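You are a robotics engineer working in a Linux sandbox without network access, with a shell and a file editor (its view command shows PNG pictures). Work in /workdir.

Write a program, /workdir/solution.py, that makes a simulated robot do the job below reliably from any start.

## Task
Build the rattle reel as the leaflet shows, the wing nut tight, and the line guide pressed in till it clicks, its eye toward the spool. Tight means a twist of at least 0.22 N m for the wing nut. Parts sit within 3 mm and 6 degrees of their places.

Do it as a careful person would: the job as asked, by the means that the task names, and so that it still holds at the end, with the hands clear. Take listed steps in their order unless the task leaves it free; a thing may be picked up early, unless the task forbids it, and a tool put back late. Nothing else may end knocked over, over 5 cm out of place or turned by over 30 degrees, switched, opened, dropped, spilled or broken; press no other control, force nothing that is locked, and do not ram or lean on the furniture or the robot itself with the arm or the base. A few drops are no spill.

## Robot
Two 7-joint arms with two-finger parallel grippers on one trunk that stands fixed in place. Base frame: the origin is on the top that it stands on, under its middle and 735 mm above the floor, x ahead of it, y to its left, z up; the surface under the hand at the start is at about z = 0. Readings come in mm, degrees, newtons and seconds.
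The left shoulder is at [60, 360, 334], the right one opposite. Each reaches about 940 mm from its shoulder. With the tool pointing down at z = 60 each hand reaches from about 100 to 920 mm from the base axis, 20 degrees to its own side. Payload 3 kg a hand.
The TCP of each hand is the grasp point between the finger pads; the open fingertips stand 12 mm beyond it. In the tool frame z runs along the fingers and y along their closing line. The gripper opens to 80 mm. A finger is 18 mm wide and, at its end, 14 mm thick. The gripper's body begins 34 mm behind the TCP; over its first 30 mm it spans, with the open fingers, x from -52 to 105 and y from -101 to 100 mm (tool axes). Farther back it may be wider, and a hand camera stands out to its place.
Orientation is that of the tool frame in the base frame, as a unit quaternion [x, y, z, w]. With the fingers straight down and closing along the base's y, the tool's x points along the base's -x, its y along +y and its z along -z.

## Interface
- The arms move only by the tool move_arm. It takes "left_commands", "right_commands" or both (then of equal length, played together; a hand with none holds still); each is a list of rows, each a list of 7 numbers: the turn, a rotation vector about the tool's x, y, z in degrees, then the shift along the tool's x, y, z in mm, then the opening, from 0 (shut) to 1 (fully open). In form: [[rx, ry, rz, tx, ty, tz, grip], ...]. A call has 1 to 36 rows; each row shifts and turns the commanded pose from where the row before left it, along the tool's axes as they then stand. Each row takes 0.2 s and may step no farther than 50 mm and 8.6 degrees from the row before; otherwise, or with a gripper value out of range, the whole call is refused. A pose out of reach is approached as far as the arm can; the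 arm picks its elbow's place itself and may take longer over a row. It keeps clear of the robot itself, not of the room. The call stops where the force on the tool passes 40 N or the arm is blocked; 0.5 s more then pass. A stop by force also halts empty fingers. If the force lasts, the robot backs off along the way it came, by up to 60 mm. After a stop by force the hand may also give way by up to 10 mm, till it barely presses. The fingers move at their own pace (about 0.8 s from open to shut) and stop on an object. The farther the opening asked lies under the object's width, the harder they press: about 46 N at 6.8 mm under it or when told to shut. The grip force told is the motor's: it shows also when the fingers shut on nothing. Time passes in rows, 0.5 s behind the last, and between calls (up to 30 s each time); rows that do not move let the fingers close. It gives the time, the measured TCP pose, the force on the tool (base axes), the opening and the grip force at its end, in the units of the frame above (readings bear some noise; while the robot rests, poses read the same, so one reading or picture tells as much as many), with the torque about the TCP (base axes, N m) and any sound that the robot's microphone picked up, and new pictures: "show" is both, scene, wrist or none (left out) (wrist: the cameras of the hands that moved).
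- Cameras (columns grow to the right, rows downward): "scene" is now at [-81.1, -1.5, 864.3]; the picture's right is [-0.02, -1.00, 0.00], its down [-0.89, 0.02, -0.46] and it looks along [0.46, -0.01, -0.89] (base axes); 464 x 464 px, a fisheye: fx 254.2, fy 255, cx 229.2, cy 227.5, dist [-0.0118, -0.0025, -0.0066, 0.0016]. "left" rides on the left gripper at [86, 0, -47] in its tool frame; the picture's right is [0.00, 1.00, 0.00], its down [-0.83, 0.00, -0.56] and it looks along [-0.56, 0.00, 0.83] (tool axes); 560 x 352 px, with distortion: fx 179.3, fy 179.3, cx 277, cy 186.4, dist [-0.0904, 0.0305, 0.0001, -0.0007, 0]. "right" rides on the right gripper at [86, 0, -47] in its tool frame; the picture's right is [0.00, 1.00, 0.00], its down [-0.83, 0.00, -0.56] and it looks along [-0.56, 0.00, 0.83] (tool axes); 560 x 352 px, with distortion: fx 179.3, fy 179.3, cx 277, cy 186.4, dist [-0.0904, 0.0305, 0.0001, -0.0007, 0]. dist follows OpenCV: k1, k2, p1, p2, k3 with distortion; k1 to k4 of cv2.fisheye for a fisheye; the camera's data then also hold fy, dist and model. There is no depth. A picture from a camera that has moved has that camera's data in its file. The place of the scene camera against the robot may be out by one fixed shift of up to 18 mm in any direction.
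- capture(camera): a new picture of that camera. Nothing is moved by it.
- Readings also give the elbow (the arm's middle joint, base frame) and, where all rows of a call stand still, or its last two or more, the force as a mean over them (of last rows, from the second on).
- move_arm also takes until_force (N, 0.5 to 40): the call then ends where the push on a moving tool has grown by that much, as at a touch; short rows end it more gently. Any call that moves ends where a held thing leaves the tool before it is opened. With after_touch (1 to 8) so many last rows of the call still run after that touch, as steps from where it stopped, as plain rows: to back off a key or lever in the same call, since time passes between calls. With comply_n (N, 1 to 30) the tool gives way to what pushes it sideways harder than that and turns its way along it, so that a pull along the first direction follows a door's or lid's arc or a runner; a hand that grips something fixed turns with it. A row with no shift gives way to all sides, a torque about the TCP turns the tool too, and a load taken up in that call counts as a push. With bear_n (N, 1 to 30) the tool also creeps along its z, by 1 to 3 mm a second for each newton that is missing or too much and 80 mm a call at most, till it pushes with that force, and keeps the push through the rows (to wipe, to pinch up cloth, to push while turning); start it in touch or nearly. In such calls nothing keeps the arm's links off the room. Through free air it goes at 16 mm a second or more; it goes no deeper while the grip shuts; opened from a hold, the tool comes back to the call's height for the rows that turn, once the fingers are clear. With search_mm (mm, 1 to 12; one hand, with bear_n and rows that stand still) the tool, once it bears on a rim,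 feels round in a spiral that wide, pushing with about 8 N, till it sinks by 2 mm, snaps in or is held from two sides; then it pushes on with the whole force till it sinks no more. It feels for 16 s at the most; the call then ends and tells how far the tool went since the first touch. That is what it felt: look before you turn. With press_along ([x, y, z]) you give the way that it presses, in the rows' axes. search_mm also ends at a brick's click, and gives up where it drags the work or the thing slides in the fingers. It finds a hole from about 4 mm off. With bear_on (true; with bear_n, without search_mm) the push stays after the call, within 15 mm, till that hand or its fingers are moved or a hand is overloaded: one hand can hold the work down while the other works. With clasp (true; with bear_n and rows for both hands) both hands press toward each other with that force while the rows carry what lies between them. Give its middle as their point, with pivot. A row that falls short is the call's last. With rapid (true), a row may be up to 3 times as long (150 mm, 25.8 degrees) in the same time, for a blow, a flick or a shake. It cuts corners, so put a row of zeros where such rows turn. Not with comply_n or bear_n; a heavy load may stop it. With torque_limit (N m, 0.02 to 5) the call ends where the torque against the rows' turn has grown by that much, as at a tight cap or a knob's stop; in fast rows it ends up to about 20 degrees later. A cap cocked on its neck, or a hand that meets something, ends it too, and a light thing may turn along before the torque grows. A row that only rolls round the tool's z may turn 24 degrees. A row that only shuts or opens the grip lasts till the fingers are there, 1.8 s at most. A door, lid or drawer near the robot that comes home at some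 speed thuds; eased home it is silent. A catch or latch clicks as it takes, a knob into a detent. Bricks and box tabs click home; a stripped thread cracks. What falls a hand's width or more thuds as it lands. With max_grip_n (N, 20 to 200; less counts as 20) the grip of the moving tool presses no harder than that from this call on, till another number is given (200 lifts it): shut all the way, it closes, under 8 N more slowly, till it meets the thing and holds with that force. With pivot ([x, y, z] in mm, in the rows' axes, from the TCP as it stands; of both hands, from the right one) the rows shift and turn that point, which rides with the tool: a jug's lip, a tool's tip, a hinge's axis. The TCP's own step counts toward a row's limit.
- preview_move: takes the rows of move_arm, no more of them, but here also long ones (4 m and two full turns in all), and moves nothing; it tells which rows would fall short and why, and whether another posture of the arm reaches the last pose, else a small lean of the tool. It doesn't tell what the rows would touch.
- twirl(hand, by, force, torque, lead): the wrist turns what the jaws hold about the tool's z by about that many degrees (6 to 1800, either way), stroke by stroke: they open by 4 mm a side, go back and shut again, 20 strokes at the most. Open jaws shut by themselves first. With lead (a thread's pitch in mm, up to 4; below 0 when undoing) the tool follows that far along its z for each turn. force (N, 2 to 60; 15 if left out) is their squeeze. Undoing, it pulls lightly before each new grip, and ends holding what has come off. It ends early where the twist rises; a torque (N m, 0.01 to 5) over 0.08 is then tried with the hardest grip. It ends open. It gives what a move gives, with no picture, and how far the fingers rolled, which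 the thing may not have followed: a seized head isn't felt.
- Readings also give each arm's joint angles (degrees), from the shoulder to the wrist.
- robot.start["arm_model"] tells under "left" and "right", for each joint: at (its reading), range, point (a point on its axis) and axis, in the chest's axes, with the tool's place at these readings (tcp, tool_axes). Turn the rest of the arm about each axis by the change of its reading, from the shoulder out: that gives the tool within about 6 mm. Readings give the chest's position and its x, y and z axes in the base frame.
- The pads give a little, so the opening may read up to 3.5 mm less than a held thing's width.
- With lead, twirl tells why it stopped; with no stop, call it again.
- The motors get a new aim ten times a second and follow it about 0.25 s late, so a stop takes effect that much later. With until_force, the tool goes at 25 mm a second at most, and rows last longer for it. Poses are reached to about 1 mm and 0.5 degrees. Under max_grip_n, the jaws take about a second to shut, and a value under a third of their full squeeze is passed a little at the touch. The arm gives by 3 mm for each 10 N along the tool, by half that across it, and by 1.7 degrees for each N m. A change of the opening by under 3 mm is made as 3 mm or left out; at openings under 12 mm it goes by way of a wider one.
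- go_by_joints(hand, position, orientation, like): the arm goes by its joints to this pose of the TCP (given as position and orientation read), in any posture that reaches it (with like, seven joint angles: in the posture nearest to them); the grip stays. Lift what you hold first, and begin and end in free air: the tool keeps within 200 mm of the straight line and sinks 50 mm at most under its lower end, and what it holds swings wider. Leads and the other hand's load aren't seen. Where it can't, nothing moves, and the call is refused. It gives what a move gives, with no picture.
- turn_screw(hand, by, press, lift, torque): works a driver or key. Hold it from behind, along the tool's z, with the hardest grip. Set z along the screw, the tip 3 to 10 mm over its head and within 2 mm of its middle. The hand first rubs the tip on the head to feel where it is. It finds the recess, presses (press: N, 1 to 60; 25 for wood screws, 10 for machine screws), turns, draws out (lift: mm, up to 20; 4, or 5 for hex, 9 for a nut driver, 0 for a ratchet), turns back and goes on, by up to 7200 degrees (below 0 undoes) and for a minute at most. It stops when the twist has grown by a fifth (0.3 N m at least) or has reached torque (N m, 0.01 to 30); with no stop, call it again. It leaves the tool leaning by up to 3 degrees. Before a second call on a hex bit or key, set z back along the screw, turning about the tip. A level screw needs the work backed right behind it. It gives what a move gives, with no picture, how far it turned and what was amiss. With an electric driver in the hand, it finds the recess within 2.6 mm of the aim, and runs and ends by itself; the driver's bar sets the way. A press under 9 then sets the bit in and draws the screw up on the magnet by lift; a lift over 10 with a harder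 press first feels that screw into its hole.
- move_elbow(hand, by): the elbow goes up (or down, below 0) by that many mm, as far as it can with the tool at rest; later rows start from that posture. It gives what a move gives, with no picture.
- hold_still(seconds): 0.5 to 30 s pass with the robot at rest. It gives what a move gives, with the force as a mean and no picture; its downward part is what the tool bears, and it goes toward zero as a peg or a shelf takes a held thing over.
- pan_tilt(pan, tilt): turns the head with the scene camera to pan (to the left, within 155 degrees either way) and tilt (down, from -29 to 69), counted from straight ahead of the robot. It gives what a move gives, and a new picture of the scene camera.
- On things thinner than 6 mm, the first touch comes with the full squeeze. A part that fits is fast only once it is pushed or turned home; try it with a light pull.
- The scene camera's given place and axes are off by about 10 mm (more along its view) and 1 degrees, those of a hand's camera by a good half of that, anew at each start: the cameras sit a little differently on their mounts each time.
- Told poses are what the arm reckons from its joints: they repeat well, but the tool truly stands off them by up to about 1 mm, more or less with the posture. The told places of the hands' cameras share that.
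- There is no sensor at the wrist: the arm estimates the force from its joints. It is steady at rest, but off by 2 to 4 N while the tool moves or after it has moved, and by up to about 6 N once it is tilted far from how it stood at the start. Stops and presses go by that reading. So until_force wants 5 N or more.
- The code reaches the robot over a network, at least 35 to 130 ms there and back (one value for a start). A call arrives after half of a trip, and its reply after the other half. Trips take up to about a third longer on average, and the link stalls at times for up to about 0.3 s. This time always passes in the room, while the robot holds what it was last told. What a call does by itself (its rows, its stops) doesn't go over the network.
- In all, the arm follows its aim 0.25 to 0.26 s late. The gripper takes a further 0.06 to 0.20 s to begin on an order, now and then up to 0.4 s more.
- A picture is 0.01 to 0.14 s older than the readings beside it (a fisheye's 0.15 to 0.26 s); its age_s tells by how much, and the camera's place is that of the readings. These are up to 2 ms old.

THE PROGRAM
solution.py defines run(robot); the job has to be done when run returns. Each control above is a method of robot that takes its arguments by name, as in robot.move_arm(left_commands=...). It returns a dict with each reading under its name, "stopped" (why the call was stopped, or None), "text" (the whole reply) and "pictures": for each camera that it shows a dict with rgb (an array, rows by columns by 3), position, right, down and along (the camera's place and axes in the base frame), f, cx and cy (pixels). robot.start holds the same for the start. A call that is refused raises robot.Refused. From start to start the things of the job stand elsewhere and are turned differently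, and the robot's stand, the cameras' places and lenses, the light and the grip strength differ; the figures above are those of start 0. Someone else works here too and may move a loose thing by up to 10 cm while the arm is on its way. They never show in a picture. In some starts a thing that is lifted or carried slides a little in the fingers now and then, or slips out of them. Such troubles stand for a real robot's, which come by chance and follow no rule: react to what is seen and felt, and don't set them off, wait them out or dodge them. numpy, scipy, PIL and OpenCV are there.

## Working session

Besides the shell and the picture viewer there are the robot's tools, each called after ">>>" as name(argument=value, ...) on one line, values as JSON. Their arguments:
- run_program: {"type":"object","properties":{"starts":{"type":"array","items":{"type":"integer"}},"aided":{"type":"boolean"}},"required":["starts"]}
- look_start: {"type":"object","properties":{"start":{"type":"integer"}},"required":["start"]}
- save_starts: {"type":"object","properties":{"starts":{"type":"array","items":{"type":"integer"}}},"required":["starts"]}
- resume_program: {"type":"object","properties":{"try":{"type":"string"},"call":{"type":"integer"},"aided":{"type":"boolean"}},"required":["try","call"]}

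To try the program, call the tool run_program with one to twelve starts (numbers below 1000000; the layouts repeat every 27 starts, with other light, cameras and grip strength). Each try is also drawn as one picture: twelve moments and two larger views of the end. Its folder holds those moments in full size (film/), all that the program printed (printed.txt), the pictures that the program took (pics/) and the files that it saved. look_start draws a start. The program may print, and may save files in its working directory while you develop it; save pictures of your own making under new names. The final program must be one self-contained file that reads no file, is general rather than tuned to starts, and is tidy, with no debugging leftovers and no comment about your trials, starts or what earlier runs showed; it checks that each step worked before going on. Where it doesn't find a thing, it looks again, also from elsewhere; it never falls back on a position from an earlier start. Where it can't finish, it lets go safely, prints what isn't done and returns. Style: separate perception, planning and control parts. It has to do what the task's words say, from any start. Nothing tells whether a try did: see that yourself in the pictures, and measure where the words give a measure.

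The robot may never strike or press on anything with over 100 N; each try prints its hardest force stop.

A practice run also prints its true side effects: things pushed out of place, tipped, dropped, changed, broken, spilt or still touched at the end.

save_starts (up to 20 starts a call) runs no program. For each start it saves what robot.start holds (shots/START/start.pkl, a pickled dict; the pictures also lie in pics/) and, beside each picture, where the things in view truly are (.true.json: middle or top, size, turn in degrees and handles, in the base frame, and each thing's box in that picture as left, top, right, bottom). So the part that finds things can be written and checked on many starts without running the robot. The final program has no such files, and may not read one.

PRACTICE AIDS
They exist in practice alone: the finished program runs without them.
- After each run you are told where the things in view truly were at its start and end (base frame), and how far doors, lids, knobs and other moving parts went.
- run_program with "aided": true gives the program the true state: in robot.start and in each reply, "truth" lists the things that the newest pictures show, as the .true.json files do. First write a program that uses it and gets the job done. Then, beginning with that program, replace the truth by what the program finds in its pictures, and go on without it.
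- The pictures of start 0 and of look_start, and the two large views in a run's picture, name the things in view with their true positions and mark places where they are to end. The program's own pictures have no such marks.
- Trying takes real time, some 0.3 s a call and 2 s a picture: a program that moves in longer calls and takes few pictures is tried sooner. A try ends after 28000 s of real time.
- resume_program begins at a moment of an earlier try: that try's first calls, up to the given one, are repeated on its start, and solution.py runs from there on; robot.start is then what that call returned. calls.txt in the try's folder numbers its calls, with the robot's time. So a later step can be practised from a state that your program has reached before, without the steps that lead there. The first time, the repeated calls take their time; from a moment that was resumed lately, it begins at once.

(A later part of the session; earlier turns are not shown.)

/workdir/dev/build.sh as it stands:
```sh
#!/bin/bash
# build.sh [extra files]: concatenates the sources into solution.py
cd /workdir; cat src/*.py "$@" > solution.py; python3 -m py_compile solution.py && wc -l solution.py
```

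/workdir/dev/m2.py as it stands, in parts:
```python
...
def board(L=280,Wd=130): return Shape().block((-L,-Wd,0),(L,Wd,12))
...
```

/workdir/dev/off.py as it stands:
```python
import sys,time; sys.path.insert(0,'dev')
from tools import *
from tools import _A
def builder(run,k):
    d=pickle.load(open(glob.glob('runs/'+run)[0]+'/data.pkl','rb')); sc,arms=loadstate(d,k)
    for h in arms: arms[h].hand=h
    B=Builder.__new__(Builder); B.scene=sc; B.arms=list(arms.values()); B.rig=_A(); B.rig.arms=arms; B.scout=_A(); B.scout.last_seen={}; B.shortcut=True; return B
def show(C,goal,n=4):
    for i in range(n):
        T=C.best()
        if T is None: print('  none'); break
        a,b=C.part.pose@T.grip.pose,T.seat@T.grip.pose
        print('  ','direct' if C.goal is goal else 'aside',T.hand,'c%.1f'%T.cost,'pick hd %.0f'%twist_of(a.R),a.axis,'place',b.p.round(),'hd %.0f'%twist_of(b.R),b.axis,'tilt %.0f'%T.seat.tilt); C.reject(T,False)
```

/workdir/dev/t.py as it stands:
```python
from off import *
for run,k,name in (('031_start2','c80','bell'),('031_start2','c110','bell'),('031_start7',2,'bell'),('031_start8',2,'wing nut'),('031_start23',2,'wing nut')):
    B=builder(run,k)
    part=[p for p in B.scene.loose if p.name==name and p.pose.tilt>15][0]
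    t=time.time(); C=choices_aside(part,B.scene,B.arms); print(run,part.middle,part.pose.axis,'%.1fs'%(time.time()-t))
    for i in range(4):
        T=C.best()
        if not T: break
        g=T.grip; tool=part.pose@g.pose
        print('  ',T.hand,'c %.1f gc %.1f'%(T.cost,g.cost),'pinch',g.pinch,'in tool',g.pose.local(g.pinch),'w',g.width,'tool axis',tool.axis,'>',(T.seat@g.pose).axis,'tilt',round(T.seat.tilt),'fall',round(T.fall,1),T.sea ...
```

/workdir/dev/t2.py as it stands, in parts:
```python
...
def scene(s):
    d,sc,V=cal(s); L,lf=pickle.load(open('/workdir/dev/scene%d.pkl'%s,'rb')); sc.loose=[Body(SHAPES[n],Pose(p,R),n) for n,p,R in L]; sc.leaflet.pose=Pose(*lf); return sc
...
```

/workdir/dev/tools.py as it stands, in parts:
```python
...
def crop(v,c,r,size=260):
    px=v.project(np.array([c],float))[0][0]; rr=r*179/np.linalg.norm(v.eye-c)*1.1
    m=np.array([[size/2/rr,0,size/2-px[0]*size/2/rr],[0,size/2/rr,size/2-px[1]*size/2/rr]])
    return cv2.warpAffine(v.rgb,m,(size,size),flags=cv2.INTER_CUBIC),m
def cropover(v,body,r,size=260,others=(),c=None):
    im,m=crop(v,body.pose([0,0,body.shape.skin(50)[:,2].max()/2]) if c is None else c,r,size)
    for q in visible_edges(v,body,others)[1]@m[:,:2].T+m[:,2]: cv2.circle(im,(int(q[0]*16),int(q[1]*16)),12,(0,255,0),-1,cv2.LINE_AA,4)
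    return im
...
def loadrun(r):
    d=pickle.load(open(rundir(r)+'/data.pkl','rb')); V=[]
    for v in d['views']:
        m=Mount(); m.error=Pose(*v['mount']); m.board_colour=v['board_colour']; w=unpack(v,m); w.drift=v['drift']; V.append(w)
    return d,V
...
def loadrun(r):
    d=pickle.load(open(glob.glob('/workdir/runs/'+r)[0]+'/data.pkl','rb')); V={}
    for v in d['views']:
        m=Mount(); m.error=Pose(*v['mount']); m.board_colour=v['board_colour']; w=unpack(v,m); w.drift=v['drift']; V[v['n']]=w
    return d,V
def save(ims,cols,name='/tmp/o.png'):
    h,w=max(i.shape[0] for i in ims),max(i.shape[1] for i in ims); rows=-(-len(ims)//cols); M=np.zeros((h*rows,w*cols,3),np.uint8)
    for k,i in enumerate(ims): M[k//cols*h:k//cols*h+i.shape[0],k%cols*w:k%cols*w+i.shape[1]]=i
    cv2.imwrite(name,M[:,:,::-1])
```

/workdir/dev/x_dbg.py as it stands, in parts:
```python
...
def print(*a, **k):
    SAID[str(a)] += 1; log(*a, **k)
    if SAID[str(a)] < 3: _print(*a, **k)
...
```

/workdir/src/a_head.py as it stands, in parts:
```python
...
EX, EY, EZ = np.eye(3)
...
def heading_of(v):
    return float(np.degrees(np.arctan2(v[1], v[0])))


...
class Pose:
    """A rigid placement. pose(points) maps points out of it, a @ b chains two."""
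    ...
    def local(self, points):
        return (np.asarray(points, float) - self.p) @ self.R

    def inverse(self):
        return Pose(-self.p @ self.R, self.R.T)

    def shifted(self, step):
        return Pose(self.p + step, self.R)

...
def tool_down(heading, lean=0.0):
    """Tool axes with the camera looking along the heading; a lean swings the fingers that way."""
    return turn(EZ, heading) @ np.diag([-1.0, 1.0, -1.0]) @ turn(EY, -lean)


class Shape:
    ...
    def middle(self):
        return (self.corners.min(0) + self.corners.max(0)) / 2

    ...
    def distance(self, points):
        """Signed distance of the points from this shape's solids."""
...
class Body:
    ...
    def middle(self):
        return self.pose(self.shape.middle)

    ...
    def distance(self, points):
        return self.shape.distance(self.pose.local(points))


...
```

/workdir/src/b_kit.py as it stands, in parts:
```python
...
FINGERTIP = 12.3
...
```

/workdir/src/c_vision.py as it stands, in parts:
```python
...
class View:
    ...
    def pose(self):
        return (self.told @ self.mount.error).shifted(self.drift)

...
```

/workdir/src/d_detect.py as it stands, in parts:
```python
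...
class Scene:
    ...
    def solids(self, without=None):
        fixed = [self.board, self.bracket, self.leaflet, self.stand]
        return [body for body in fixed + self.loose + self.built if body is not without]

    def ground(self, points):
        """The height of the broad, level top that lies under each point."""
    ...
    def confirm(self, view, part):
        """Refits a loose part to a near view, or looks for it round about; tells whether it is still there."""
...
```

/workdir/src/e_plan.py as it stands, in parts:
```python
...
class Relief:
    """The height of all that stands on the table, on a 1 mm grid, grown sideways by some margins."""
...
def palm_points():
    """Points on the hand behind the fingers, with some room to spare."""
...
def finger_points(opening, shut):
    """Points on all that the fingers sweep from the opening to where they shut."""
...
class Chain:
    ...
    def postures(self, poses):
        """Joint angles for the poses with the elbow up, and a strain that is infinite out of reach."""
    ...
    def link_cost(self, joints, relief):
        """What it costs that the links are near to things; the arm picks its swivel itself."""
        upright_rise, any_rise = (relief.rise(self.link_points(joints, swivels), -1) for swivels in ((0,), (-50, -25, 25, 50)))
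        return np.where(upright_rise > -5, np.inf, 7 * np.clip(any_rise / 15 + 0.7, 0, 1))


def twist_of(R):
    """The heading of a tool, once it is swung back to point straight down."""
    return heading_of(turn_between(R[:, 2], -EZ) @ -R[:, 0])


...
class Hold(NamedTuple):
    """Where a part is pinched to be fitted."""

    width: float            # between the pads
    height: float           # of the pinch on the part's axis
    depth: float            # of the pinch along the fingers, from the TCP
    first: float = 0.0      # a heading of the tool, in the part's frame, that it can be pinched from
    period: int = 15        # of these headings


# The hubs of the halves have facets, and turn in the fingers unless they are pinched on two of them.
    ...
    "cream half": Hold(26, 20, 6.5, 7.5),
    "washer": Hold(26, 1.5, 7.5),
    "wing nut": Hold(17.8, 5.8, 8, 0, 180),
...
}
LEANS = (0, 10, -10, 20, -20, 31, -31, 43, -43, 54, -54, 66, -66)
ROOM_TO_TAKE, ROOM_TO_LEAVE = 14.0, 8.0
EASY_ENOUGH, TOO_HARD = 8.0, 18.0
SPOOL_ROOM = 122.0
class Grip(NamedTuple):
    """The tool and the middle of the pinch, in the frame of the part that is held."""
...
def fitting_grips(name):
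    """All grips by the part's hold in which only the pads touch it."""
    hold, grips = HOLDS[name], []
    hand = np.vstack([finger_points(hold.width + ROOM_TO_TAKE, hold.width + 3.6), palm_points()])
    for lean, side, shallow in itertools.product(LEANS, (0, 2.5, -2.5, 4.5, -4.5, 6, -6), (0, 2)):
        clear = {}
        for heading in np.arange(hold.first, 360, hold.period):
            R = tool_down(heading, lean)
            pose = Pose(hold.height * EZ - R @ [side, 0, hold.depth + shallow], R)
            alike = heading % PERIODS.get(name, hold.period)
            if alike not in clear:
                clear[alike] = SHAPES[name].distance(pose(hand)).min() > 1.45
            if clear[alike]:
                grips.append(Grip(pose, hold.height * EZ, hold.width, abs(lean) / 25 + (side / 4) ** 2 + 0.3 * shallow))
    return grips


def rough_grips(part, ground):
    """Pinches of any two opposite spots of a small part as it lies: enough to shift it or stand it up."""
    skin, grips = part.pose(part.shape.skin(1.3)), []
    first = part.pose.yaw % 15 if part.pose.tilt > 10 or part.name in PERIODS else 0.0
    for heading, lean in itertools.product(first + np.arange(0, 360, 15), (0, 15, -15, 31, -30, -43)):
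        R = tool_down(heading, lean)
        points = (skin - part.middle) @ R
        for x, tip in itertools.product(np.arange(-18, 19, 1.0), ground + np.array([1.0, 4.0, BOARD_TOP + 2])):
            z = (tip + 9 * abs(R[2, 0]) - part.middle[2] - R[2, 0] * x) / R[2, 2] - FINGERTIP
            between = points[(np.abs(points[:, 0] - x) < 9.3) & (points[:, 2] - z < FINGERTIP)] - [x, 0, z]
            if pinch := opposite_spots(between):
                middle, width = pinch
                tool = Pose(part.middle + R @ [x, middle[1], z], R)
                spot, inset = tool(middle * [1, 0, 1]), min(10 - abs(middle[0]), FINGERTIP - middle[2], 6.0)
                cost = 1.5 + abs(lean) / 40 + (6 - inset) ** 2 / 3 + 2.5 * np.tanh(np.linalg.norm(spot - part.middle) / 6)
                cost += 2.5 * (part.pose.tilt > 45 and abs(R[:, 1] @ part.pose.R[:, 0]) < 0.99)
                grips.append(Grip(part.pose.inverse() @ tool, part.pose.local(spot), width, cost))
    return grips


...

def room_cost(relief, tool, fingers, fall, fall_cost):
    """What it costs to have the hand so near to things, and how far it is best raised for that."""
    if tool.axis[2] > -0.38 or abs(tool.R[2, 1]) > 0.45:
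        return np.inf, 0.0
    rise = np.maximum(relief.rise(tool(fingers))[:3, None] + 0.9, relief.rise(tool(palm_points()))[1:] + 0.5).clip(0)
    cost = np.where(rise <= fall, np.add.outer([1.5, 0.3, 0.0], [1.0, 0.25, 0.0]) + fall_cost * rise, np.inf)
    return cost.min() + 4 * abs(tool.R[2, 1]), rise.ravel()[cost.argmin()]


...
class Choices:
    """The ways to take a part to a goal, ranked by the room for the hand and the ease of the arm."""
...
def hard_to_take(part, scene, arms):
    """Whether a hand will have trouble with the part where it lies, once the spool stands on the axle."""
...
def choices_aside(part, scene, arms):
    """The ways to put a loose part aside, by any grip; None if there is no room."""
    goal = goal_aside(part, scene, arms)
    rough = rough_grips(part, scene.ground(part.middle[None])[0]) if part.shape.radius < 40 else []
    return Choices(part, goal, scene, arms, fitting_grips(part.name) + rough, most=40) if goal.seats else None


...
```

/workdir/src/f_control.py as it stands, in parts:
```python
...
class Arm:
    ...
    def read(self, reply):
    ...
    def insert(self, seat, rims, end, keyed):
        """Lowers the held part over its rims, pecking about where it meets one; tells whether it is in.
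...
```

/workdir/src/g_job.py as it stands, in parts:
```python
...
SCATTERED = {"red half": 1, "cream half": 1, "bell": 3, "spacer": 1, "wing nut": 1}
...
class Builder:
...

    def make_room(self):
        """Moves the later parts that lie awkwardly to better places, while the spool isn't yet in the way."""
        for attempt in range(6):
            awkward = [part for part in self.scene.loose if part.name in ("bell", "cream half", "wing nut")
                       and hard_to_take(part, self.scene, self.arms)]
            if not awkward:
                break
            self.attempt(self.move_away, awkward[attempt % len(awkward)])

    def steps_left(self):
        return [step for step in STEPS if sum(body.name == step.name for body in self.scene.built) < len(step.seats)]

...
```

```bash
cd /workdir; python3 - <<'E'
p='src/e_plan.py'; s=open(p).read()
a=s.index("def rough_grips(part, ground):"); b=s.index("def room_cost(")
s=s[:a]+'''def rough_grips(part):
    """Grips of a part as it lies, as deep as the ground lets the fingers go: enough to shift it or stand it up."""
    grips = []
    for rank, (spot, width, closing) in enumerate(PINCHES.get(part.name, ())):
        across, pinch = part.pose.R[:, closing], part.pose(spot)
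        hand = np.vstack([finger_points(width + ROOM_TO_TAKE, width + 5), palm_points()])
        for way, lean, side in itertools.product((90, -90), LEANS[:9], (0, 3, -3, 4.5, -4.5, 6, -6)):
            R = tool_down(heading_of(across) + way, lean)
            below = pinch[2] - part.lowest - 1.0 - (9 * abs(R[2, 0]) + side * R[2, 0])
            depth = max(FINGERTIP + below / R[2, 2], 4.0)
            tool = Pose(pinch - R @ [side, 0, depth], R)
            if abs(across[2]) < 0.4 and depth < 9.7 and part.distance(tool(hand)).min() > 1.0:
                cost = 2 + 0.7 * rank + abs(lean) / 40 + (side / 5) ** 2 + max(depth - 6.5, 0) ** 2 / 1.5
                grips.append(Grip(part.pose.inverse() @ tool, np.array(spot, float), width, cost))
    return grips


'''+s[b:]
s=s.replace('''    rough = rough_grips(part, scene.ground(part.middle[None])[0]) if part.shape.radius < 40 else []
    return Choices(part, goal, scene, arms, fitting_grips(part.name) + rough, most=40) if goal.seats else None''','''    return Choices(part, goal, scene, arms, fitting_grips(part.name) + rough_grips(part), most=40) if goal.seats else None''')
s=s.replace('''LEANS = (0, 10''','''# Other pinches, the best first: the spot, the width, and the axis of the part along which the fingers close.
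PINCHES = {
    "spacer": [((0, 0, 6), 24, 0), ((0, 0, 6), 12, 2)],
    "bushing": [((0, 0, z), 12.5, 0) for z in (48, 34, 60, 14)],
    "bell": [((0, 0, 9), 15, 0), ((0, 0, 5), 16, 0), ((0, 0, 8.9), 17.8, 2)],
    "rung": [((0, 0, z), 9.9, 0) for z in (36, 26, 45, 10)],
    "wing nut": [((0, 0, 14.1), 40.7, 0), ((0, 0, 5.8), 17.8, 1), ((14, 0, 14.5), 3.8, 1), ((-14, 0, 14.5), 3.8, 1)],
    "guide": [((0, 0, z), 12.6, closing) for z in (33, 22) for closing in (0, 1)],
}
LEANS = (0, 10''')
s=s.replace('''    period: int = 15        # of these headings
''','''    period: int = 15        # of these headings
    shallow: float = 2.0    # by how much the pinch may be nearer to the fingertips
''')
s=s.replace('"washer": Hold(26, 1.5, 7.5),','"washer": Hold(26, 1.5, 7.5, shallow=4.3),')
s=s.replace("(0, 2.5, -2.5, 4.5, -4.5, 6, -6), (0, 2)):","(0, 2.5, -2.5, 4.5, -4.5, 6, -6), (0, hold.shallow)):")
open(p,'w').write(s)
E
python3 -c "import sys;sys.path.insert(0,'dev');exec(open('dev/t.py').read())"
```

```text
031_start2 [ 279.11 -350.92    8.4 ] [-0.7  -0.7  -0.11] 2.2s
   left c 9.1 gc 2.6 pinch [0. 0. 9.] in tool [-0.    0.    7.24] w 15 tool axis [-0.12 -0.12 -0.98] > [ 0.09 -0.16 -0.98] tilt 96 fall 0.0 [295. -40.  21.]
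   left c 10.7 gc 3.5 pinch [0. 0. 9.] in tool [-4.5  -0.    6.97] w 15 tool axis [-0.24 -0.24 -0.94] > [-0.35  0.   -0.94] tilt 96 fall 0.0 [307. -47.  21.]
   right c 13.1 gc 4.1 pinch [0. 0. 9.] in tool [-4.5  -0.    7.37] w 15 tool axis [-0.37 -0.36 -0.86] > [-0.45 -0.26 -0.85] tilt 96 fall 0.0 [306. -43.  21.]
   left c 13.7 gc 2.6 pinch [0. 0. 9.] in tool [ 0.   -0.    7.24] w 15 tool axis [-0.12 -0.12 -0.98] > [-0.18  0.   -0.98] tilt 96 fall 0.0 [307. -47.  21.]
031_start2 [262.87   1.18  19.35] [-0.03 -0.99 -0.11] 1.3s
031_start7 [ 343.87 -446.45    7.63] [ 0.99 -0.11 -0.12] 2.2s
   right c 7.3 gc 3.5 pinch [0. 0. 9.] in tool [ 4.5  -0.    7.03] w 15 tool axis [-0.34  0.04 -0.94] > [-0.77  0.   -0.63] tilt 26 fall 6.1 [247. -75.  16.]
   right c 9.1 gc 4.9 pinch [0. 0. 5.] in tool [-6.   -0.    5.99] w 16 tool axis [-0.51  0.06 -0.86] > [-0.64  0.   -0.77] tilt 26 fall 19.1 [247. -75.  16.]
   right c 11.8 gc 2.7 pinch [0. 0. 9.] in tool [3.   0.   6.77] w 15 tool axis [-0.17  0.02 -0.98] > [ 0.87 -0.   -0.49] tilt 26 fall 15.5 [381. -76.  16.]
   right c 12.1 gc 3.5 pinch [0. 0. 9.] in tool [-4.5   0.    7.03] w 15 tool axis [-0.34  0.04 -0.94] > [-0.77  0.   -0.63] tilt 26 fall 34.2 [247. -75.  16.]
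031_start8 [ 215.17 -300.87    8.23] [-0.71 -0.45 -0.55] 0.7s
031_start23 [ 575.03 -328.33   12.34] [ 0.16 -0.33  0.93] 1.6s
   right c 4.9 gc 3.8 pinch [14.   0.  14.5] in tool [-3.  0.  4.] w 3.8 tool axis [ 0.  0. -1.] > [ 0.02 -0.37 -0.93] tilt 0 fall 0.0 [292. -55.  12.]
   right c 5.2 gc 3.8 pinch [14.   0.  14.5] in tool [ 3. -0.  4.] w 3.8 tool axis [-0.  0. -1.] > [-0.2   0.31 -0.93] tilt 0 fall 0.0 [292. -55.  12.]
```

```bash
cd /workdir; python3 - <<'E'
p='src/e_plan.py'; s=open(p).read()
s=s.replace("def rough_grips(part):","def rough_grips(part, ground):").replace("below = pinch[2] - part.lowest - 1.0 -","below = pinch[2] - ground - 1.0 -")
s=s.replace('''    return Choices(part, goal, scene, arms, fitting_grips(part.name) + rough_grips(part), most=40) if goal.seats else None''','''    grips = fitting_grips(part.name) + rough_grips(part, scene.ground(part.middle[None])[0])
    return Choices(part, goal, scene, arms, grips, most=40) if goal.seats else None''')
open(p,'w').write(s)
E
python3 -c "import sys;sys.path.insert(0,'dev');exec(open('dev/t.py').read())"
```

```text
031_start2 [ 279.11 -350.92    8.4 ] [-0.7  -0.7  -0.11] 2.2s
   left c 8.9 gc 2.2 pinch [0. 0. 9.] in tool [-0.    0.    6.41] w 15 tool axis [-0.12 -0.12 -0.98] > [ 0.09 -0.16 -0.98] tilt 96 fall 0.8 [295. -40.  21.]
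   left c 10.2 gc 2.9 pinch [0. 0. 9.] in tool [-3.   -0.    6.65] w 15 tool axis [-0.24 -0.24 -0.94] > [-0.35  0.   -0.94] tilt 96 fall 0.7 [307. -47.  21.]
   right c 12.7 gc 3.6 pinch [0. 0. 9.] in tool [-4.5  -0.    6.41] w 15 tool axis [-0.37 -0.36 -0.86] > [-0.45 -0.26 -0.85] tilt 96 fall 0.7 [306. -43.  21.]
   left c 13.4 gc 2.2 pinch [0. 0. 9.] in tool [ 0.   -0.    6.41] w 15 tool axis [-0.12 -0.12 -0.98] > [-0.18  0.   -0.98] tilt 96 fall 0.8 [307. -47.  21.]
031_start2 [262.87   1.18  19.35] [-0.03 -0.99 -0.11] 3.4s
   left c 7.6 gc 4.5 pinch [0. 0. 9.] in tool [-6.   -0.    6.47] w 15 tool axis [ 0.02  0.68 -0.73] > [-0.46 -0.   -0.89] tilt 26 fall 1.2 [282. -68.  16.]
   right c 7.8 gc 2.7 pinch [0. 0. 9.] in tool [ 3.   -0.    6.95] w 15 tool axis [ 0.01  0.17 -0.98] > [ 0.87  0.   -0.49] tilt 26 fall 15.1 [366. -61.  16.]
   left c 9.3 gc 3.7 pinch [0. 0. 9.] in tool [4.5  0.   7.22] w 15 tool axis [ 0.01  0.34 -0.94] > [ 0.77  0.   -0.64] tilt 26 fall 3.7 [366. -61.  16.]
   left c 10.0 gc 2.4 pinch [0. 0. 9.] in tool [3.   0.   5.99] w 15 tool axis [ 0.  0. -1.] > [ 0.01  0.   -1.  ] tilt 96 fall 0.0 [311. -26.  21.]
031_start7 [ 343.87 -446.45    7.63] [ 0.99 -0.11 -0.12] 2.4s
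   right c 7.3 gc 3.4 pinch [0. 0. 9.] in tool [ 4.5  -0.    6.93] w 15 tool axis [-0.34  0.04 -0.94] > [-0.77  0.   -0.63] tilt 26 fall 6.2 [247. -75.  16.]
   right c 9.2 gc 4.9 pinch [0. 0. 5.] in tool [-6.   -0.    5.88] w 16 tool axis [-0.51  0.06 -0.86] > [-0.64  0.   -0.77] tilt 26 fall 19.2 [247. -75.  16.]
   right c 11.4 gc 2.6 pinch [0. 0. 9.] in tool [-0.   0.   7.2] w 15 tool axis [-0.17  0.02 -0.98] > [ 0.87 -0.   -0.49] tilt 26 fall 12.7 [381. -76.  16.]
   right c 12.0 gc 3.4 pinch [0. 0. 9.] in tool [-4.5   0.    6.93] w 15 tool axis [-0.34  0.04 -0.94] > [-0.77  0.   -0.63] tilt 26 fall 34.3 [247. -75.  16.]
031_start8 [ 215.17 -300.87    8.23] [-0.71 -0.45 -0.55] 0.8s
031_start23 [ 575.03 -328.33   12.34] [ 0.16 -0.33  0.93] 2.0s
   right c 4.9 gc 3.8 pinch [14.   0.  14.5] in tool [-3.  0.  4.] w 3.8 tool axis [ 0.  0. -1.] > [ 0.02 -0.37 -0.93] tilt 0 fall 0.0 [292. -55.  12.]
   right c 5.2 gc 3.8 pinch [14.   0.  14.5] in tool [ 3. -0.  4.] w 3.8 tool axis [-0.  0. -1.] > [-0.2   0.31 -0.93] tilt 0 fall 0.0 [292. -55.  12.]
   right c 7.8 gc 4.7 pinch [14.   0.  14.5] in tool [ 4.5  -0.    6.42] w 3.8 tool axis [-0.13  0.31 -0.94] > [-0.    0.03 -1.  ] tilt 0 fall 0.0 [292. -55.  12.]
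   right c 8.0 gc 4.7 pinch [14.   0.  14.5] in tool [-4.5   0.    6.42] w 3.8 tool axis [-0.13  0.31 -0.94] > [ 0.   -0.03 -1.  ] tilt 0 fall 0.0 [292. -55.  12.]
```

```bash
cd /workdir; cat > dev/t2.py <<'E'
from off import *
B=builder('031_start8',2); part=[p for p in B.scene.loose if p.name=='wing nut'][0]
print(part.pose.p,part.pose.R,part.lowest,B.scene.board.pose.local(part.middle), part.pose([0,0,14.1]))
G=rough_grips(part,0.); relief=Relief(B.scene.solids(part))
for g in G:
    tool=part.pose@g.pose; c=room_cost(relief,tool,finger_points(g.width+14,g.width),0,0)[0]
    r=[]
    for arm in B.arms:
        j,s=arm.chain.postures([tool,tool.shifted(90*EZ)]); r+=[s, arm.chain.link_cost(j[:1],relief)]
    if c<99: print(g.width,'%.1f'%g.cost,g.pose.local(g.pinch),round(twist_of(tool.R)),tool.axis,'%.1f'%c,*r)
d,V=loadrun('031_start8')
for n,v in V.items():
    if 74<n<88: print(n,v.tool.p,v.tool.axis,[(t['centre'],t['yaw'],t['tilt']) for t in v.meta['truth'] if t['name']=='wing nut'])
ims=[]
for n,v in V.items():
    if 74<n<88: B.scene.confirm(v,part); ims+=[crop(v,part.middle,40,400)[0],cropover(v,part,40,400,c=part.middle)]
save(ims,2)
E
python3 -c "import sys;sys.path.insert(0,'dev');exec(open('dev/t2.py').read())"
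```

```text
[ 222.46 -296.29   13.83] [[ 0.53 -0.47 -0.71]
 [-0.85 -0.28 -0.45]
 [ 0.01  0.84 -0.55]] 0.7553288546755237 [  19.7  -168.59    8.23] [ 212.45 -302.57    6.14]
40.7 7.1 [-3.    0.    9.01] 32 [-0.29 -0.18 -0.94] 1.0 [3.78 3.88] [0.] [inf inf] [0.]
40.7 2.3 [-0.   -0.    7.16] -148 [ 0. -0. -1.] 0.3 [6.76 6.76] [0.] [inf inf] [0.]
40.7 2.6 [ 3.   -0.    7.16] -148 [ 0. -0. -1.] 0.3 [7.62 7.62] [0.] [inf inf] [0.]
40.7 2.6 [-3.   -0.    7.16] -148 [ 0. -0. -1.] 1.0 [5.94 5.94] [0.] [inf inf] [0.]
40.7 3.1 [ 4.5  -0.    7.16] -148 [ 0. -0. -1.] 0.3 [8.08 8.08] [0.] [inf inf] [0.]
40.7 3.1 [-4.5   0.    7.16] -148 [ 0. -0. -1.] 1.0 [5.55 5.55] [0.] [inf inf] [0.]
40.7 3.7 [ 6.   -0.    7.16] -148 [ 0. -0. -1.] 0.3 [8.58 8.58] [0.] [inf inf] [0.]
40.7 5.4 [-0.    0.    8.66] -148 [ 0.15  0.09 -0.98] 0.0 [26.94 26.94] [2.29] [inf inf] [inf]
40.7 7.4 [3.   0.   9.19] -148 [ 0.15  0.09 -0.98] 0.3 [28.88 28.88] [2.27] [inf inf] [inf]
40.7 4.4 [-3.    0.    8.13] -148 [ 0.15  0.09 -0.98] 0.0 [25.07 25.07] [2.3] [inf inf] [inf]
40.7 8.9 [4.5  0.   9.46] -148 [ 0.15  0.09 -0.98] 0.3 [29.88 29.88] [2.27] [inf inf] [inf]
40.7 4.3 [-4.5   0.    7.87] -148 [ 0.15  0.09 -0.98] 0.0 [24.15 24.15] [2.3] [inf inf] [inf]
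40.7 4.5 [-6.   0.   7.6] -148 [ 0.15  0.09 -0.98] 0.0 [23.26 23.26] [2.31] [inf inf] [inf]
82 [ 215.1 -291.2   82.2] [-0.12 -0.22 -0.97] [([215.0, -301.0, 7.0], 122.0, 123)]
```

View /tmp/o.png

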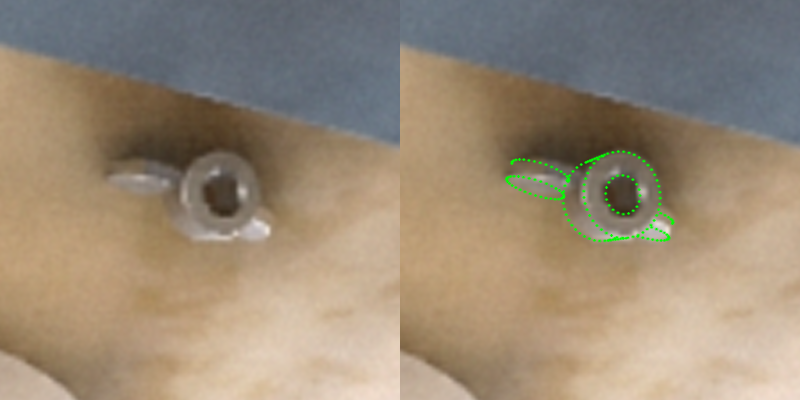

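```bash
cd /workdir; sed -i 's/EASY_ENOUGH, TOO_HARD = 8.0, 18.0/EASY_ENOUGH, TOO_HARD = 8.0, 28.0/' src/e_plan.py; python3 - <<'E'
p='src/g_job.py'; s=open(p).read()
a=s.index("    def make_room(self):"); b=s.index("    def steps_left(self):")
s=s[:a]+'''    def make_room(self):
        """Moves the later parts that lie awkwardly to better places, while the spool isn't yet in the way."""
        for name in ("wing nut", "bell", "cream half"):
            for attempt in range(SCATTERED[name] + 2):
                awkward = [part for part in self.scene.loose
                           if part.name == name and hard_to_take(part, self.scene, self.arms)]
                if not awkward:
                    break
                self.attempt(self.move_away, awkward[attempt % len(awkward)])

'''+s[b:]
open(p,'w').write(s)
E
python3 -c "import sys;sys.path.insert(0,'dev');exec(open('dev/t.py').read())" | grep -A4 start8; dev/build.sh dev/rec.py dev/x_dbg.py
```

```text
031_start8 [ 215.17 -300.87    8.23] [-0.71 -0.45 -0.55] 0.6s
   left c 22.0 gc 7.1 pinch [ 0.   0.  14.1] in tool [-3.    0.    9.01] w 40.7 tool axis [-0.29 -0.18 -0.94] > [-0.34  0.01 -0.94] tilt 123 fall 0.9 [294. -62.  25.]
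   left c 22.4 gc 2.3 pinch [ 0.   0.  14.1] in tool [-0.   -0.    7.16] w 40.7 tool axis [ 0. -0. -1.] > [-0.   -0.01 -1.  ] tilt 123 fall 0.9 [278. -57.  25.]
031_start23 [ 575.03 -328.33   12.34] [ 0.16 -0.33  0.93] 1.1s
   right c 4.9 gc 3.8 pinch [14.   0.  14.5] in tool [-3.  0.  4.] w 3.8 tool axis [ 0.  0. -1.] > [ 0.02 -0.37 -0.93] tilt 0 fall 0.0 [292. -55.  12.]
2280 solution.py
```

>>> run_program(starts=[2,8,7,23], aided=true)

```text
start 2: the program ran to its end; ended at 876 s after 524 calls; force stops 0; side effects: none; picture: runs/037_start2/film.png
truly, at the start (base frame, mm): spool spacer middle [180.0, -211.0, 18.0], turned 25.0 degrees; spool bushing middle [377.0, -111.0, 47.0], turned -45.0 degrees; red spool half middle [98.0, -134.0, 34.0], turned -145.0 degrees; cream spool half middle [181.0, 23.0, 24.0], turned -179.0 degrees; reel bell middle [447.0, -351.0, 21.0], turned -158.0 degrees; reel bell middle [278.0, -351.0, 7.0], turned -29.0 degrees; reel bell middle [487.0, -441.0, 9.0], turned -96.0 degrees; spool rung middle [451.0, -249.0, 42.0], turned -45.0 degrees; spool rung middle [487.0, -284.0, 42.0], turned -45.0 degrees; spool rung middle [522.0, -320.0, 42.0], turned -45.0 degrees; spool rung middle [490.0, -210.0, 42.0], turned -45.0 degrees; spool rung middle [525.0, -245.0, 42.0], turned -45.0 degrees; spool rung middle [561.0, -281.0, 42.0], turned -45.0 degrees; drag washer middle [419.0, -153.0, 22.0], turned -45.0 degrees; wing nut middle [598.0, -257.0, 22.0], turned -41.0 degrees; line guide middle [430.0, -411.0, 49.0], turned -45.0 degrees
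truly, at the end (base frame, mm): red spool half middle [302.0, -213.0, 65.0], turned -165.0 degrees; cream spool half middle [302.0, -213.0, 99.0], turned -165.0 degrees; reel bell middle [323.0, -219.0, 64.0], turned 113.0 degrees; reel bell middle [297.0, -191.0, 64.0], turned 38.0 degrees; spool rung middle [312.0, -176.0, 73.0], turned -32.0 degrees; spool rung middle [265.0, -223.0, 73.0], turned -30.0 degrees; spool rung middle [339.0, -204.0, 73.0], turned -105.0 degrees; spool rung middle [276.0, -186.0, 73.0], turned -34.0 degrees; drag washer middle [304.0, -214.0, 113.0], turned -49.0 degrees; wing nut middle [303.0, -214.0, 125.0], turned -111.0 degrees; line guide middle [247.0, -157.0, 52.0], turned -44.0 degrees
The bell was felt to go in, but can't be seen there.
Trying again: the wing nut isn't where it was.
  STOP 385 [234.   36.   47.8] stopped in row 6 (left hand): the held thing left the tool; the commanded pose is now the 
Trying again: the wing nut slipped out of the fingers.
  screwed True 2248 -0.17
END call 524 t 876 short 13 0

start 8: the program ran to its end; ended at 1361 s after 842 calls; force stops 0; side effects: none; picture: runs/037_start8/film.png
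truly, at the start (base frame, mm): spool spacer middle [298.0, -104.0, 18.0], turned 158.0 degrees; spool bushing middle [377.0, -111.0, 47.0], turned -45.0 degrees; red spool half middle [84.0, -117.0, 34.0], turned -75.0 degrees; cream spool half middle [210.0, 36.0, 24.0], turned -173.0 degrees; reel bell middle [499.0, -160.0, 21.0], turned -64.0 degrees; reel bell middle [651.0, -296.0, 9.0], turned -45.0 degrees; reel bell middle [573.0, -366.0, 9.0], turned -25.0 degrees; spool rung middle [451.0, -249.0, 42.0], turned -45.0 degrees; spool rung middle [487.0, -284.0, 42.0], turned -45.0 degrees; spool rung middle [522.0, -320.0, 42.0], turned -45.0 degrees; spool rung middle [490.0, -210.0, 42.0], turned -45.0 degrees; spool rung middle [525.0, -245.0, 42.0], turned -45.0 degrees; spool rung middle [561.0, -281.0, 42.0], turned -45.0 degrees; drag washer middle [419.0, -153.0, 22.0], turned -45.0 degrees; wing nut middle [215.0, -301.0, 7.0], turned 122.0 degrees; line guide middle [430.0, -411.0, 49.0], turned -45.0 degrees
truly, at the end (base frame, mm): spool bushing middle [302.0, -215.0, 78.0], turned -51.0 degrees; red spool half middle [302.0, -215.0, 65.0], turned -45.0 degrees; cream spool half middle [210.0, 36.0, 24.0], turned -173.0 degrees; reel bell middle [322.0, -221.0, 64.0], turned -170.0 degrees; reel bell middle [297.0, -194.0, 64.0], turned 60.0 degrees; reel bell middle [286.0, -230.0, 64.0], turned -36.0 degrees; spool rung middle [265.0, -224.0, 73.0], turned -73.0 degrees; spool rung middle [559.0, -164.0, 5.0], turned -134.0 degrees; spool rung middle [328.0, -242.0, 73.0], turned -165.0 degrees; spool rung middle [312.0, -178.0, 73.0], turned -61.0 degrees; spool rung middle [275.0, -187.0, 73.0], turned -105.0 degrees; spool rung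 middle [292.0, -252.0, 73.0], turned 30.0 degrees; drag washer middle [419.0, -153.0, 22.0], turned -45.0 degrees; wing nut middle [298.0, -47.0, 19.0], turned -90.0 degrees; line guide middle [430.0, -411.0, 49.0], turned -45.0 degrees; reel parts board middle [320.0, -168.0, 18.0], turned -45.0 degrees
Trying again: the rung has slid too far in the fingers.
Trying again: the fingers missed the rung.
Trying again: no rung is seen where a hand can take it.
Trying again: no rung is seen where a hand can take it.
FAIL at 11 call 842 le     raise Stuck(f"the work doesn't get on to the {step.name}") <run_path>.Stuck: the work doesn't get on to the rung

start 7: the program ran to its end; ended at 834 s after 485 calls; force stops 0; side effects: none; picture: runs/037_start7/film.png
truly, at the start (base frame, mm): spool spacer middle [449.0, -107.0, 18.0], turned 44.0 degrees; spool bushing middle [377.0, -111.0, 47.0], turned -45.0 degrees; red spool half middle [224.0, -312.0, 30.0], turned -63.0 degrees; cream spool half middle [193.0, -2.0, 24.0], turned -71.0 degrees; reel bell middle [157.0, -233.0, 9.0], turned -77.0 degrees; reel bell middle [345.0, -447.0, 7.0], turned -78.0 degrees; reel bell middle [405.0, -242.0, 21.0], turned -53.0 degrees; spool rung middle [451.0, -249.0, 42.0], turned -45.0 degrees; spool rung middle [487.0, -284.0, 42.0], turned -45.0 degrees; spool rung middle [522.0, -320.0, 42.0], turned -45.0 degrees; spool rung middle [490.0, -210.0, 42.0], turned -45.0 degrees; spool rung middle [525.0, -245.0, 42.0], turned -45.0 degrees; spool rung middle [561.0, -281.0, 42.0], turned -45.0 degrees; drag washer middle [419.0, -153.0, 22.0], turned -45.0 degrees; wing nut middle [410.0, -304.0, 22.0], turned 91.0 degrees; line guide middle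 [430.0, -411.0, 49.0], turned -45.0 degrees
truly, at the end (base frame, mm): red spool half middle [302.0, -215.0, 65.0], turned -49.0 degrees; cream spool half middle [302.0, -215.0, 99.0], turned 71.0 degrees; spool rung middle [314.0, -179.0, 73.0], turned -111.0 degrees; spool rung middle [277.0, -186.0, 73.0], turned -64.0 degrees; spool rung middle [339.0, -208.0, 73.0], turned -133.0 degrees; spool rung middle [289.0, -251.0, 73.0], turned -111.0 degrees; spool rung middle [264.0, -222.0, 73.0], turned -50.0 degrees; spool rung middle [327.0, -243.0, 73.0], turned -53.0 degrees; drag washer middle [303.0, -215.0, 113.0], turned 134.0 degrees; wing nut middle [303.0, -215.0, 125.0], turned -49.0 degrees; reel leaflet middle [500.0, 13.0, 133.0], turned -45.0 degrees
The bell was felt to go in, but can't be seen there.
Trying again: a rung doesn't stand upright.
  screwed True 2230 -0.03
END call 485 t 834 short 0 0

start 23: the program ran to its end; ended at 1238 s after 745 calls; force stops 1, the hardest at 44 N; side effects: reel bracket tipped; picture: runs/037_start23/film.png
truly, at the start (base frame, mm): spool spacer middle [386.0, -335.0, 18.0], turned 121.0 degrees; spool bushing middle [377.0, -111.0, 47.0], turned -45.0 degrees; red spool half middle [222.0, -291.0, 31.0], turned -129.0 degrees; cream spool half middle [238.0, 26.0, 24.0], turned -45.0 degrees; reel bell middle [454.0, -187.0, 21.0], turned -29.0 degrees; reel bell middle [373.0, -178.0, 21.0], turned 53.0 degrees; reel bell middle [494.0, -334.0, 21.0], turned 146.0 degrees; spool rung middle [451.0, -249.0, 42.0], turned -45.0 degrees; spool rung middle [487.0, -284.0, 42.0], turned -45.0 degrees; spool rung middle [522.0, -320.0, 42.0], turned -45.0 degrees; spool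 rung middle [490.0, -210.0, 42.0], turned -45.0 degrees; spool rung middle [525.0, -245.0, 42.0], turned -45.0 degrees; spool rung middle [561.0, -281.0, 42.0], turned -45.0 degrees; drag washer middle [419.0, -153.0, 22.0], turned -45.0 degrees; wing nut middle [577.0, -328.0, 13.0], turned 108.0 degrees; line guide middle [430.0, -411.0, 49.0], turned -45.0 degrees
truly, at the end (base frame, mm): spool spacer middle [104.0, -60.0, 54.0], turned 63.0 degrees; spool bushing middle [133.0, -32.0, 63.0], turned 165.0 degrees; red spool half middle [141.0, -25.0, 67.0], turned 165.0 degrees; cream spool half middle [208.0, 64.0, 24.0], turned -117.0 degrees; reel bell middle [155.0, -34.0, 50.0], turned 158.0 degrees; reel bell middle [142.0, -31.0, 86.0], turned 138.0 degrees; spool rung middle [161.0, 6.0, 17.0], turned -7.0 degrees; spool rung middle [198.0, -104.0, 17.0], turned 171.0 degrees; spool rung middle [266.0, -227.0, 38.0], turned -72.0 degrees; spool rung middle [115.0, 14.0, 17.0], turned 38.0 degrees; spool rung middle [47.0, 105.0, 5.0], turned -45.0 degrees; spool rung middle [213.0, -96.0, 17.0], turned -10.0 degrees; drag washer middle [419.0, -152.0, 22.0], turned -45.0 degrees; wing nut middle [292.0, -55.0, 22.0], turned 61.0 degrees; line guide middle [430.0, -410.0, 49.0], turned -45.0 degrees; reel parts board middle [320.0, -166.0, 18.0], turned -45.0 degrees
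Trying again: the cream half won't go in.
  STOP 345 [ 261.8 -125.1  171.8] stopped in row 6 (left hand): the force on the tool passed its limit at 44 N (the readings
Trying again: a rung doesn't stand upright.
Trying again: the fingers missed the rung.
Trying again: the rung lies a little off.
Trying again: the fingers missed the rung.
Trying again: the rung lies a little off.
The rung was felt to go in, but can't be seen there.
Trying again: a rung doesn't stand upright.
Trying again: no rung is seen where a hand can take it.
Trying again: no rung is seen where a hand can take it.
FAIL at 11 call 745 le     raise Stuck(f"the work doesn't get on to the {step.name}") <run_path>.Stuck: the work doesn't get on to the rung
```

```bash
cd /workdir; sed -n '/^11 place_part rung/,$p' runs/037_start23/log.txt | head -60 | cut -c1-190
```

```text
11 place_part rung call 272 t 449 short 0
 take l c0.4 lean 9 hd -45>-59 fall 0 agr 0.66 moved [ 1.  -0.8  0. ] w 9.0/10
 held 0.91 end 3.0 d [-0.1 -0.1 -1.2] [-0.1  2.7  0. ] off [ 1.  -0.6 -1.3] yaw -163.5
  touch holding [-0.4 -1.   5.5] F [ 0.5  0.5 -0.6]
 seen True 0.80 n96 [-0.5 -0.4  1.8] true (array([-0.3, -1.1,  0.5]), -59.0, 0)
12 place_part cream half call 290 t 472 short 0
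  stance 0.89 0 2
  stance 0.93 1 2
  stance 0.84 0 2
  stance 0.91 0 2
  stance 0.86 1 2
  stance 0.72 0 2
 take l c0.4 lean 0 hd -8>-3 fall 0 agr 0.78 moved [ 0.4  0.4 -0. ] w 25.1/26
 held 0.67 end 0.0 d [-0.  -0.2 -0.2] [-0.2  0.4 -1.9] off [ 0.3  0.7 -0.8] yaw -160.7
  touch holding [-0.2  0.4 23.5] F [-1.4  0.1 -1.1]
  touch holding [-0.1 -0.3 23.1] F [-0.5  1.4 -0.2]
  touch holding [ 0.3 -0.3 22.7] F [-0.7  0.3  0.3]
  touch holding [-0.3 -0.3 22.7] F [-0.5  0.8  0. ]
  touch holding [ 0.1  0.7 22.5] F [0.5 1.3 0.4]
  touch holding [ 0.2 -1.  22.5] F [ 0.5  0.8 -0.1]
  touch holding [ 0.1  0.2 22.4] F [ 0.4  1.6 -1.1]
  touch holding [ 0.4 -0.3 22.5] F [0.2 1.6 0.1]
  touch holding [ 0.5  0.5 22.7] F [1.3 2.8 0.3]
  touch holding [-0.7 -0.6 21.5] F [-0.7  1.2 -1. ]
  touch holding [-0.2  0.6 24.3] F [-0.2  1.8  0.1]
  touch holding [ 0.   0.5 23.2] F [-0.1  1.3 -0.5]
  touch holding [ 0.3 -0.3 11.7] F [ 0.6  1.3 -0.4]
  touch holding [ 0.1 -0.4 11.8] F [-0.9  0.7  0.5]
  touch holding [ 0.2  0.1 12. ] F [-0.6  0.2  0.4]
  touch holding [ 0.1 -0.4 11.5] F [-0.4 -0.7  0.3]
  touch holding [-0.2 -0.1 11.8] F [-0.9  0.4 -1. ]
Trying again: the cream half won't go in.
  STOP 345 [ 261.8 -125.1  171.8] stopped in row 6 (left hand): the force on the tool passed its limit at 44 N (the readings
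  touch holding [ 0.2 -1.8 29.7] F [-0.8  1.9  2.6]
 search cream half 1 []
12 place_part cream half call 352 t 559 short 0
 search cream half 2 []
 search cream half 3 []
 search cream half 7 []
 search cream half 2 []
 search cream half 2 []
 search cream half 2 []
 search cream half 2 []
 search cream half 2 []
 search cream half 2 []
 search cream half 2 []
 search cream half 2 []
 search cream half 2 []
 search cream half 2 []
 search cream half 2 []
  stance 0.00 0 2
Trying again: a rung doesn't stand upright.
11 place_part rung call 482 t 758 short 15
 search rung 2 [(array([222., -53.,  17.]), 90)]
 search rung 1 []
  touch empty [ 0.1 -0.5 10.3] F [-0.9 -1.6 -1. ]
  missed right 13.9 9.9 [-0.  -0.   8.4] [ 0.  0. 36.] [ 0.  0. -1.]
Trying again: the fingers missed the rung.
11 place_part rung call 495 t 778 short 15
 search rung 2 []
```

```bash
cd /workdir; sed -n '/^2 move_away/,$p' runs/037_start8/log.txt | grep -v "^ seen\|search.*\[\]" | head -90 | cut -c1-170
```

```text
2 move_away wing nut call 64 t 124 short 0
 take ASIDE tilt 123>123 l c17.6 lean 9 hd -148>-60 fall 0 agr 0.66 moved [ 1.7  0.7 -0. ] w 40.0/41
 search wing nut 1 [(array([298., -48.,  20.]), 123)]
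2 move_away wing nut call 79 t 148 short 0
 take ASIDE tilt 123>123 l c9.4 lean 0 hd -61>-30 fall 0 agr 0.62 moved [-0.1  0.  -0. ] w 40.0/41
 search wing nut 1 [(array([257., -62.,  20.]), 123)]
2 move_away wing nut call 94 t 167 short 0
 take ASIDE tilt 123>123 l c9.3 lean 0 hd -31>-0 fall 1 agr 0.65 moved [-0.  0.  0.] w 40.0/41
 search wing nut 1 [(array([299., -48.,  19.]), 123)]
2 place_part red half call 109 t 186 short 0
 take l c4.5 lean -20 hd -38>-7 fall 11 agr 0.79 moved [ 0.7 -0.1 -0. ] w 21.1/22
 held 0.77 end 11.2 d [ 0.6 -0.1 -1.3] [ 0.2  0.1 -0. ] off [ 0.1  0.2 -0.5] 
3 place_part bell call 127 t 215 short 0
 take ASIDE tilt 0>0 r c1.0 lean 0 hd -32>30 fall 0 agr 0.77 moved [-0.4 -0.7 -0. ] w 13.8/14
 search bell 1 [(array([257., -34.,  21.]), 0)]
3 place_part bell call 144 t 253 short 0
 take l c2.8 lean -10 hd -60>-135 fall 0 agr 0.66 moved [-0.1 -0.4  0. ] w 14.1/14
 held 1.00 end 5.0 d [ 0. -0.  0.] [-0.  0. -0.] off [-0.   0.3 -0.6] yaw 75.2
4 place_part bell call 167 t 289 short 0
 take r c3.3 lean -43 hd 0>105 fall 0 agr 0.66 moved [ 0.6 -0.8 -0. ] w 14.1/14
 held 0.47 end 3.0 d [0.1 0.  0.5] [ 0.  -0.2  0. ] off [ 0.  -0.3 -0.4] yaw 75.3
5 place_part bell call 190 t 324 short 0
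 take ASIDE tilt 0>0 r c0.4 lean 0 hd 54>120 fall 0 agr 0.53 moved [-0.3 -0.7 -0. ] w 13.0/14
  touch holding [ 0.4 -0.2  0. ] F [ 1.7 -1.4  0.1]
 search bell 1 [(array([257., -33.,  21.]), 0)]
5 place_part bell call 205 t 348 short 0
 take r c1.9 lean -19 hd 150>-15 fall 0 agr 0.62 moved [0.2 0.2 0. ] w 13.4/14
 held 0.70 end 3.0 d [-0.1  0.1  1.2] [ 0.  -0.2  0. ] off [ 0.9  0.3 -0.4] yaw 75.3
6 place_part rung call 234 t 394 short 0
 take l c0.0 lean 0 hd -135>-150 fall 0 agr 0.71 moved [-0.  -0.4  0. ] w 8.8/10
 held 0.77 end 3.0 d [ 0.2 -0.  -0.4] [0.2 1.1 0. ] off [ 0.3 -0.3 -1.1] yaw 75.1
7 place_part rung call 252 t 420 short 0
 take l c0.1 lean 0 hd -120>-180 fall 0 agr 0.76 moved [-0.2 -0.2  0. ] w 9.0/10
 held 0.79 end 3.0 d [ 0.   0.1 -0.3] [-0.3  0.6 -0. ] off [ 0.7 -0.5 -1.2] yaw 75.2
8 place_part rung call 270 t 447 short 0
 take l c0.0 lean 0 hd -150>-165 fall 0 agr 0.64 moved [-0.1 -0.4  0. ] w 9.0/10
Trying again: the rung has slid too far in the fingers.
 search rung 1 [(array([ 536., -242.,   35.]), 90)]
8 place_part rung call 288 t 477 short 0
 take l c0.0 lean 0 hd -90>-120 fall 0 agr 0.77 moved [ 0.1 -0.1  0. ] w 9.0/10
 held 0.92 end 3.0 d [ 0.1 -0.2 -0.1] [0.5 0.4 0. ] off [ 0.4 -0.3 -1.8] yaw 75.4
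9 place_part rung call 306 t 505 short 0
 take l c0.6 lean -10 hd 165>-120 fall 0 agr 0.77 moved [-0.3 -0.5 -0. ] w 9.0/10
 held 0.67 end 3.0 d [ 0.  -0.3  0.1] [0.5 0.6 0.1] off [ 0.5 -0.5 -1.3] yaw 75.1
10 place_part rung call 324 t 532 short 0
 take l c0.6 lean 10 hd -60>-180 fall 0 agr 0.69 moved [ 1.  -1.2  0. ] w 8.8/10
 held 0.70 end 3.0 d [ 0.1  0.1 -0.3] [-0.1  1.1  0. ] off [ 0.2 -0.8 -1. ] yaw 75.1
11 place_part rung call 342 t 557 short 0
  missed left 0.0 9.9 [-0.   0.   8.4] [ 0.  0. 36.] [ 0.  0. -1.]
Trying again: the fingers missed the rung.
11 place_part rung call 351 t 572 short 0
Trying again: no rung is seen where a hand can take it.
11 place_part rung call 480 t 768 short 23
Trying again: no rung is seen where a hand can take it.
11 place_part rung call 607 t 960 short 46
Trying again: no rung is seen where a hand can take it.
11 place_part rung call 734 t 1151 short 69
Trying again: no rung is seen where a hand can take it.
11 place_part rung call 743 t 1166 short 69
Trying again: no rung is seen where a hand can take it.
11 place_part rung call 752 t 1184 short 69
Trying again: no rung is seen where a hand can take it.
11 place_part rung call 761 t 1202 short 69
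Trying again: no rung is seen where a hand can take it.
11 place_part rung call 770 t 1219 short 69
Trying again: no rung is seen where a hand can take it.
11 place_part rung call 779 t 1237 short 69
Trying again: no rung is seen where a hand can take it.
11 place_part rung call 788 t 1254 short 69
Trying again: no rung is seen where a hand can take it.
11 place_part rung call 797 t 1272 short 69
Trying again: no rung is seen where a hand can take it.
11 place_part rung call 806 t 1290 short 69
Trying again: no rung is seen where a hand can take it.
11 place_part rung call 815 t 1308 short 69
Trying again: no rung is seen where a hand can take it.
11 place_part rung call 824 t 1325 short 69
Trying again: no rung is seen where a hand can take it.
11 place_part rung call 833 t 1344 short 69
Trying again: no rung is seen where a hand can take it.
FAIL at 11 call 842 le     raise Stuck(f"the work doesn't get on to the {step.name}") <run_path>.Stuck: the work doesn't get on to the rung 
Traceback (most recent call last):
  File "solution.py", line 2276, in run
    MODEL = robot.start; B = Builder(robot, locate_board(robot)); B.build()
                                                                  ~~~~~~~^^
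  File "solution.py", line 2108, in build
    self.assemble()
    ~~~~~~~~~~~~~^^
  File "solution.py", line 2116, in assemble
    raise Stuck(f"the work doesn't get on to the {step.name}")
```

```bash
cd /workdir; cat > dev/t.py <<'E'
from off import *
d,V=loadrun('037_start8'); ims=[]
for n,v in V.items():
    if 270<n<352 and (n<290 or n>342):
        print(n,v.meta['hand'],v.tool.p.round(),v.tool.axis,v.opening,[(t['centre'],t['tilt']) for t in v.meta['truth'] if t['name']=='spool rung' and (t['tilt']>2 or t['centre'][2]>80)])
        ims.append(v.rgb)
save(ims,2)
E
python3 -c "import sys;sys.path.insert(0,'dev');exec(open('dev/t.py').read())"; grep -n "ODD" runs/037_start8/log.txt | head -5
```

```text
274 left [ 486. -284.   99.] [-0.01  0.   -1.  ] 23.8 []
281 left [ 266. -225.  117.] [ 0. -0. -1.] 9.0 [([267.0, -225.0, 91.0], 1)]
288 left [ 495. -207.  142.] [ 0.13 -0.49 -0.86] 17.9 [([559.0, -164.0, 5.0], 90)]
346 left [ 528. -235.   83.] [-0.  0. -1.] 23.8 [([559.0, -164.0, 5.0], 90)]
```

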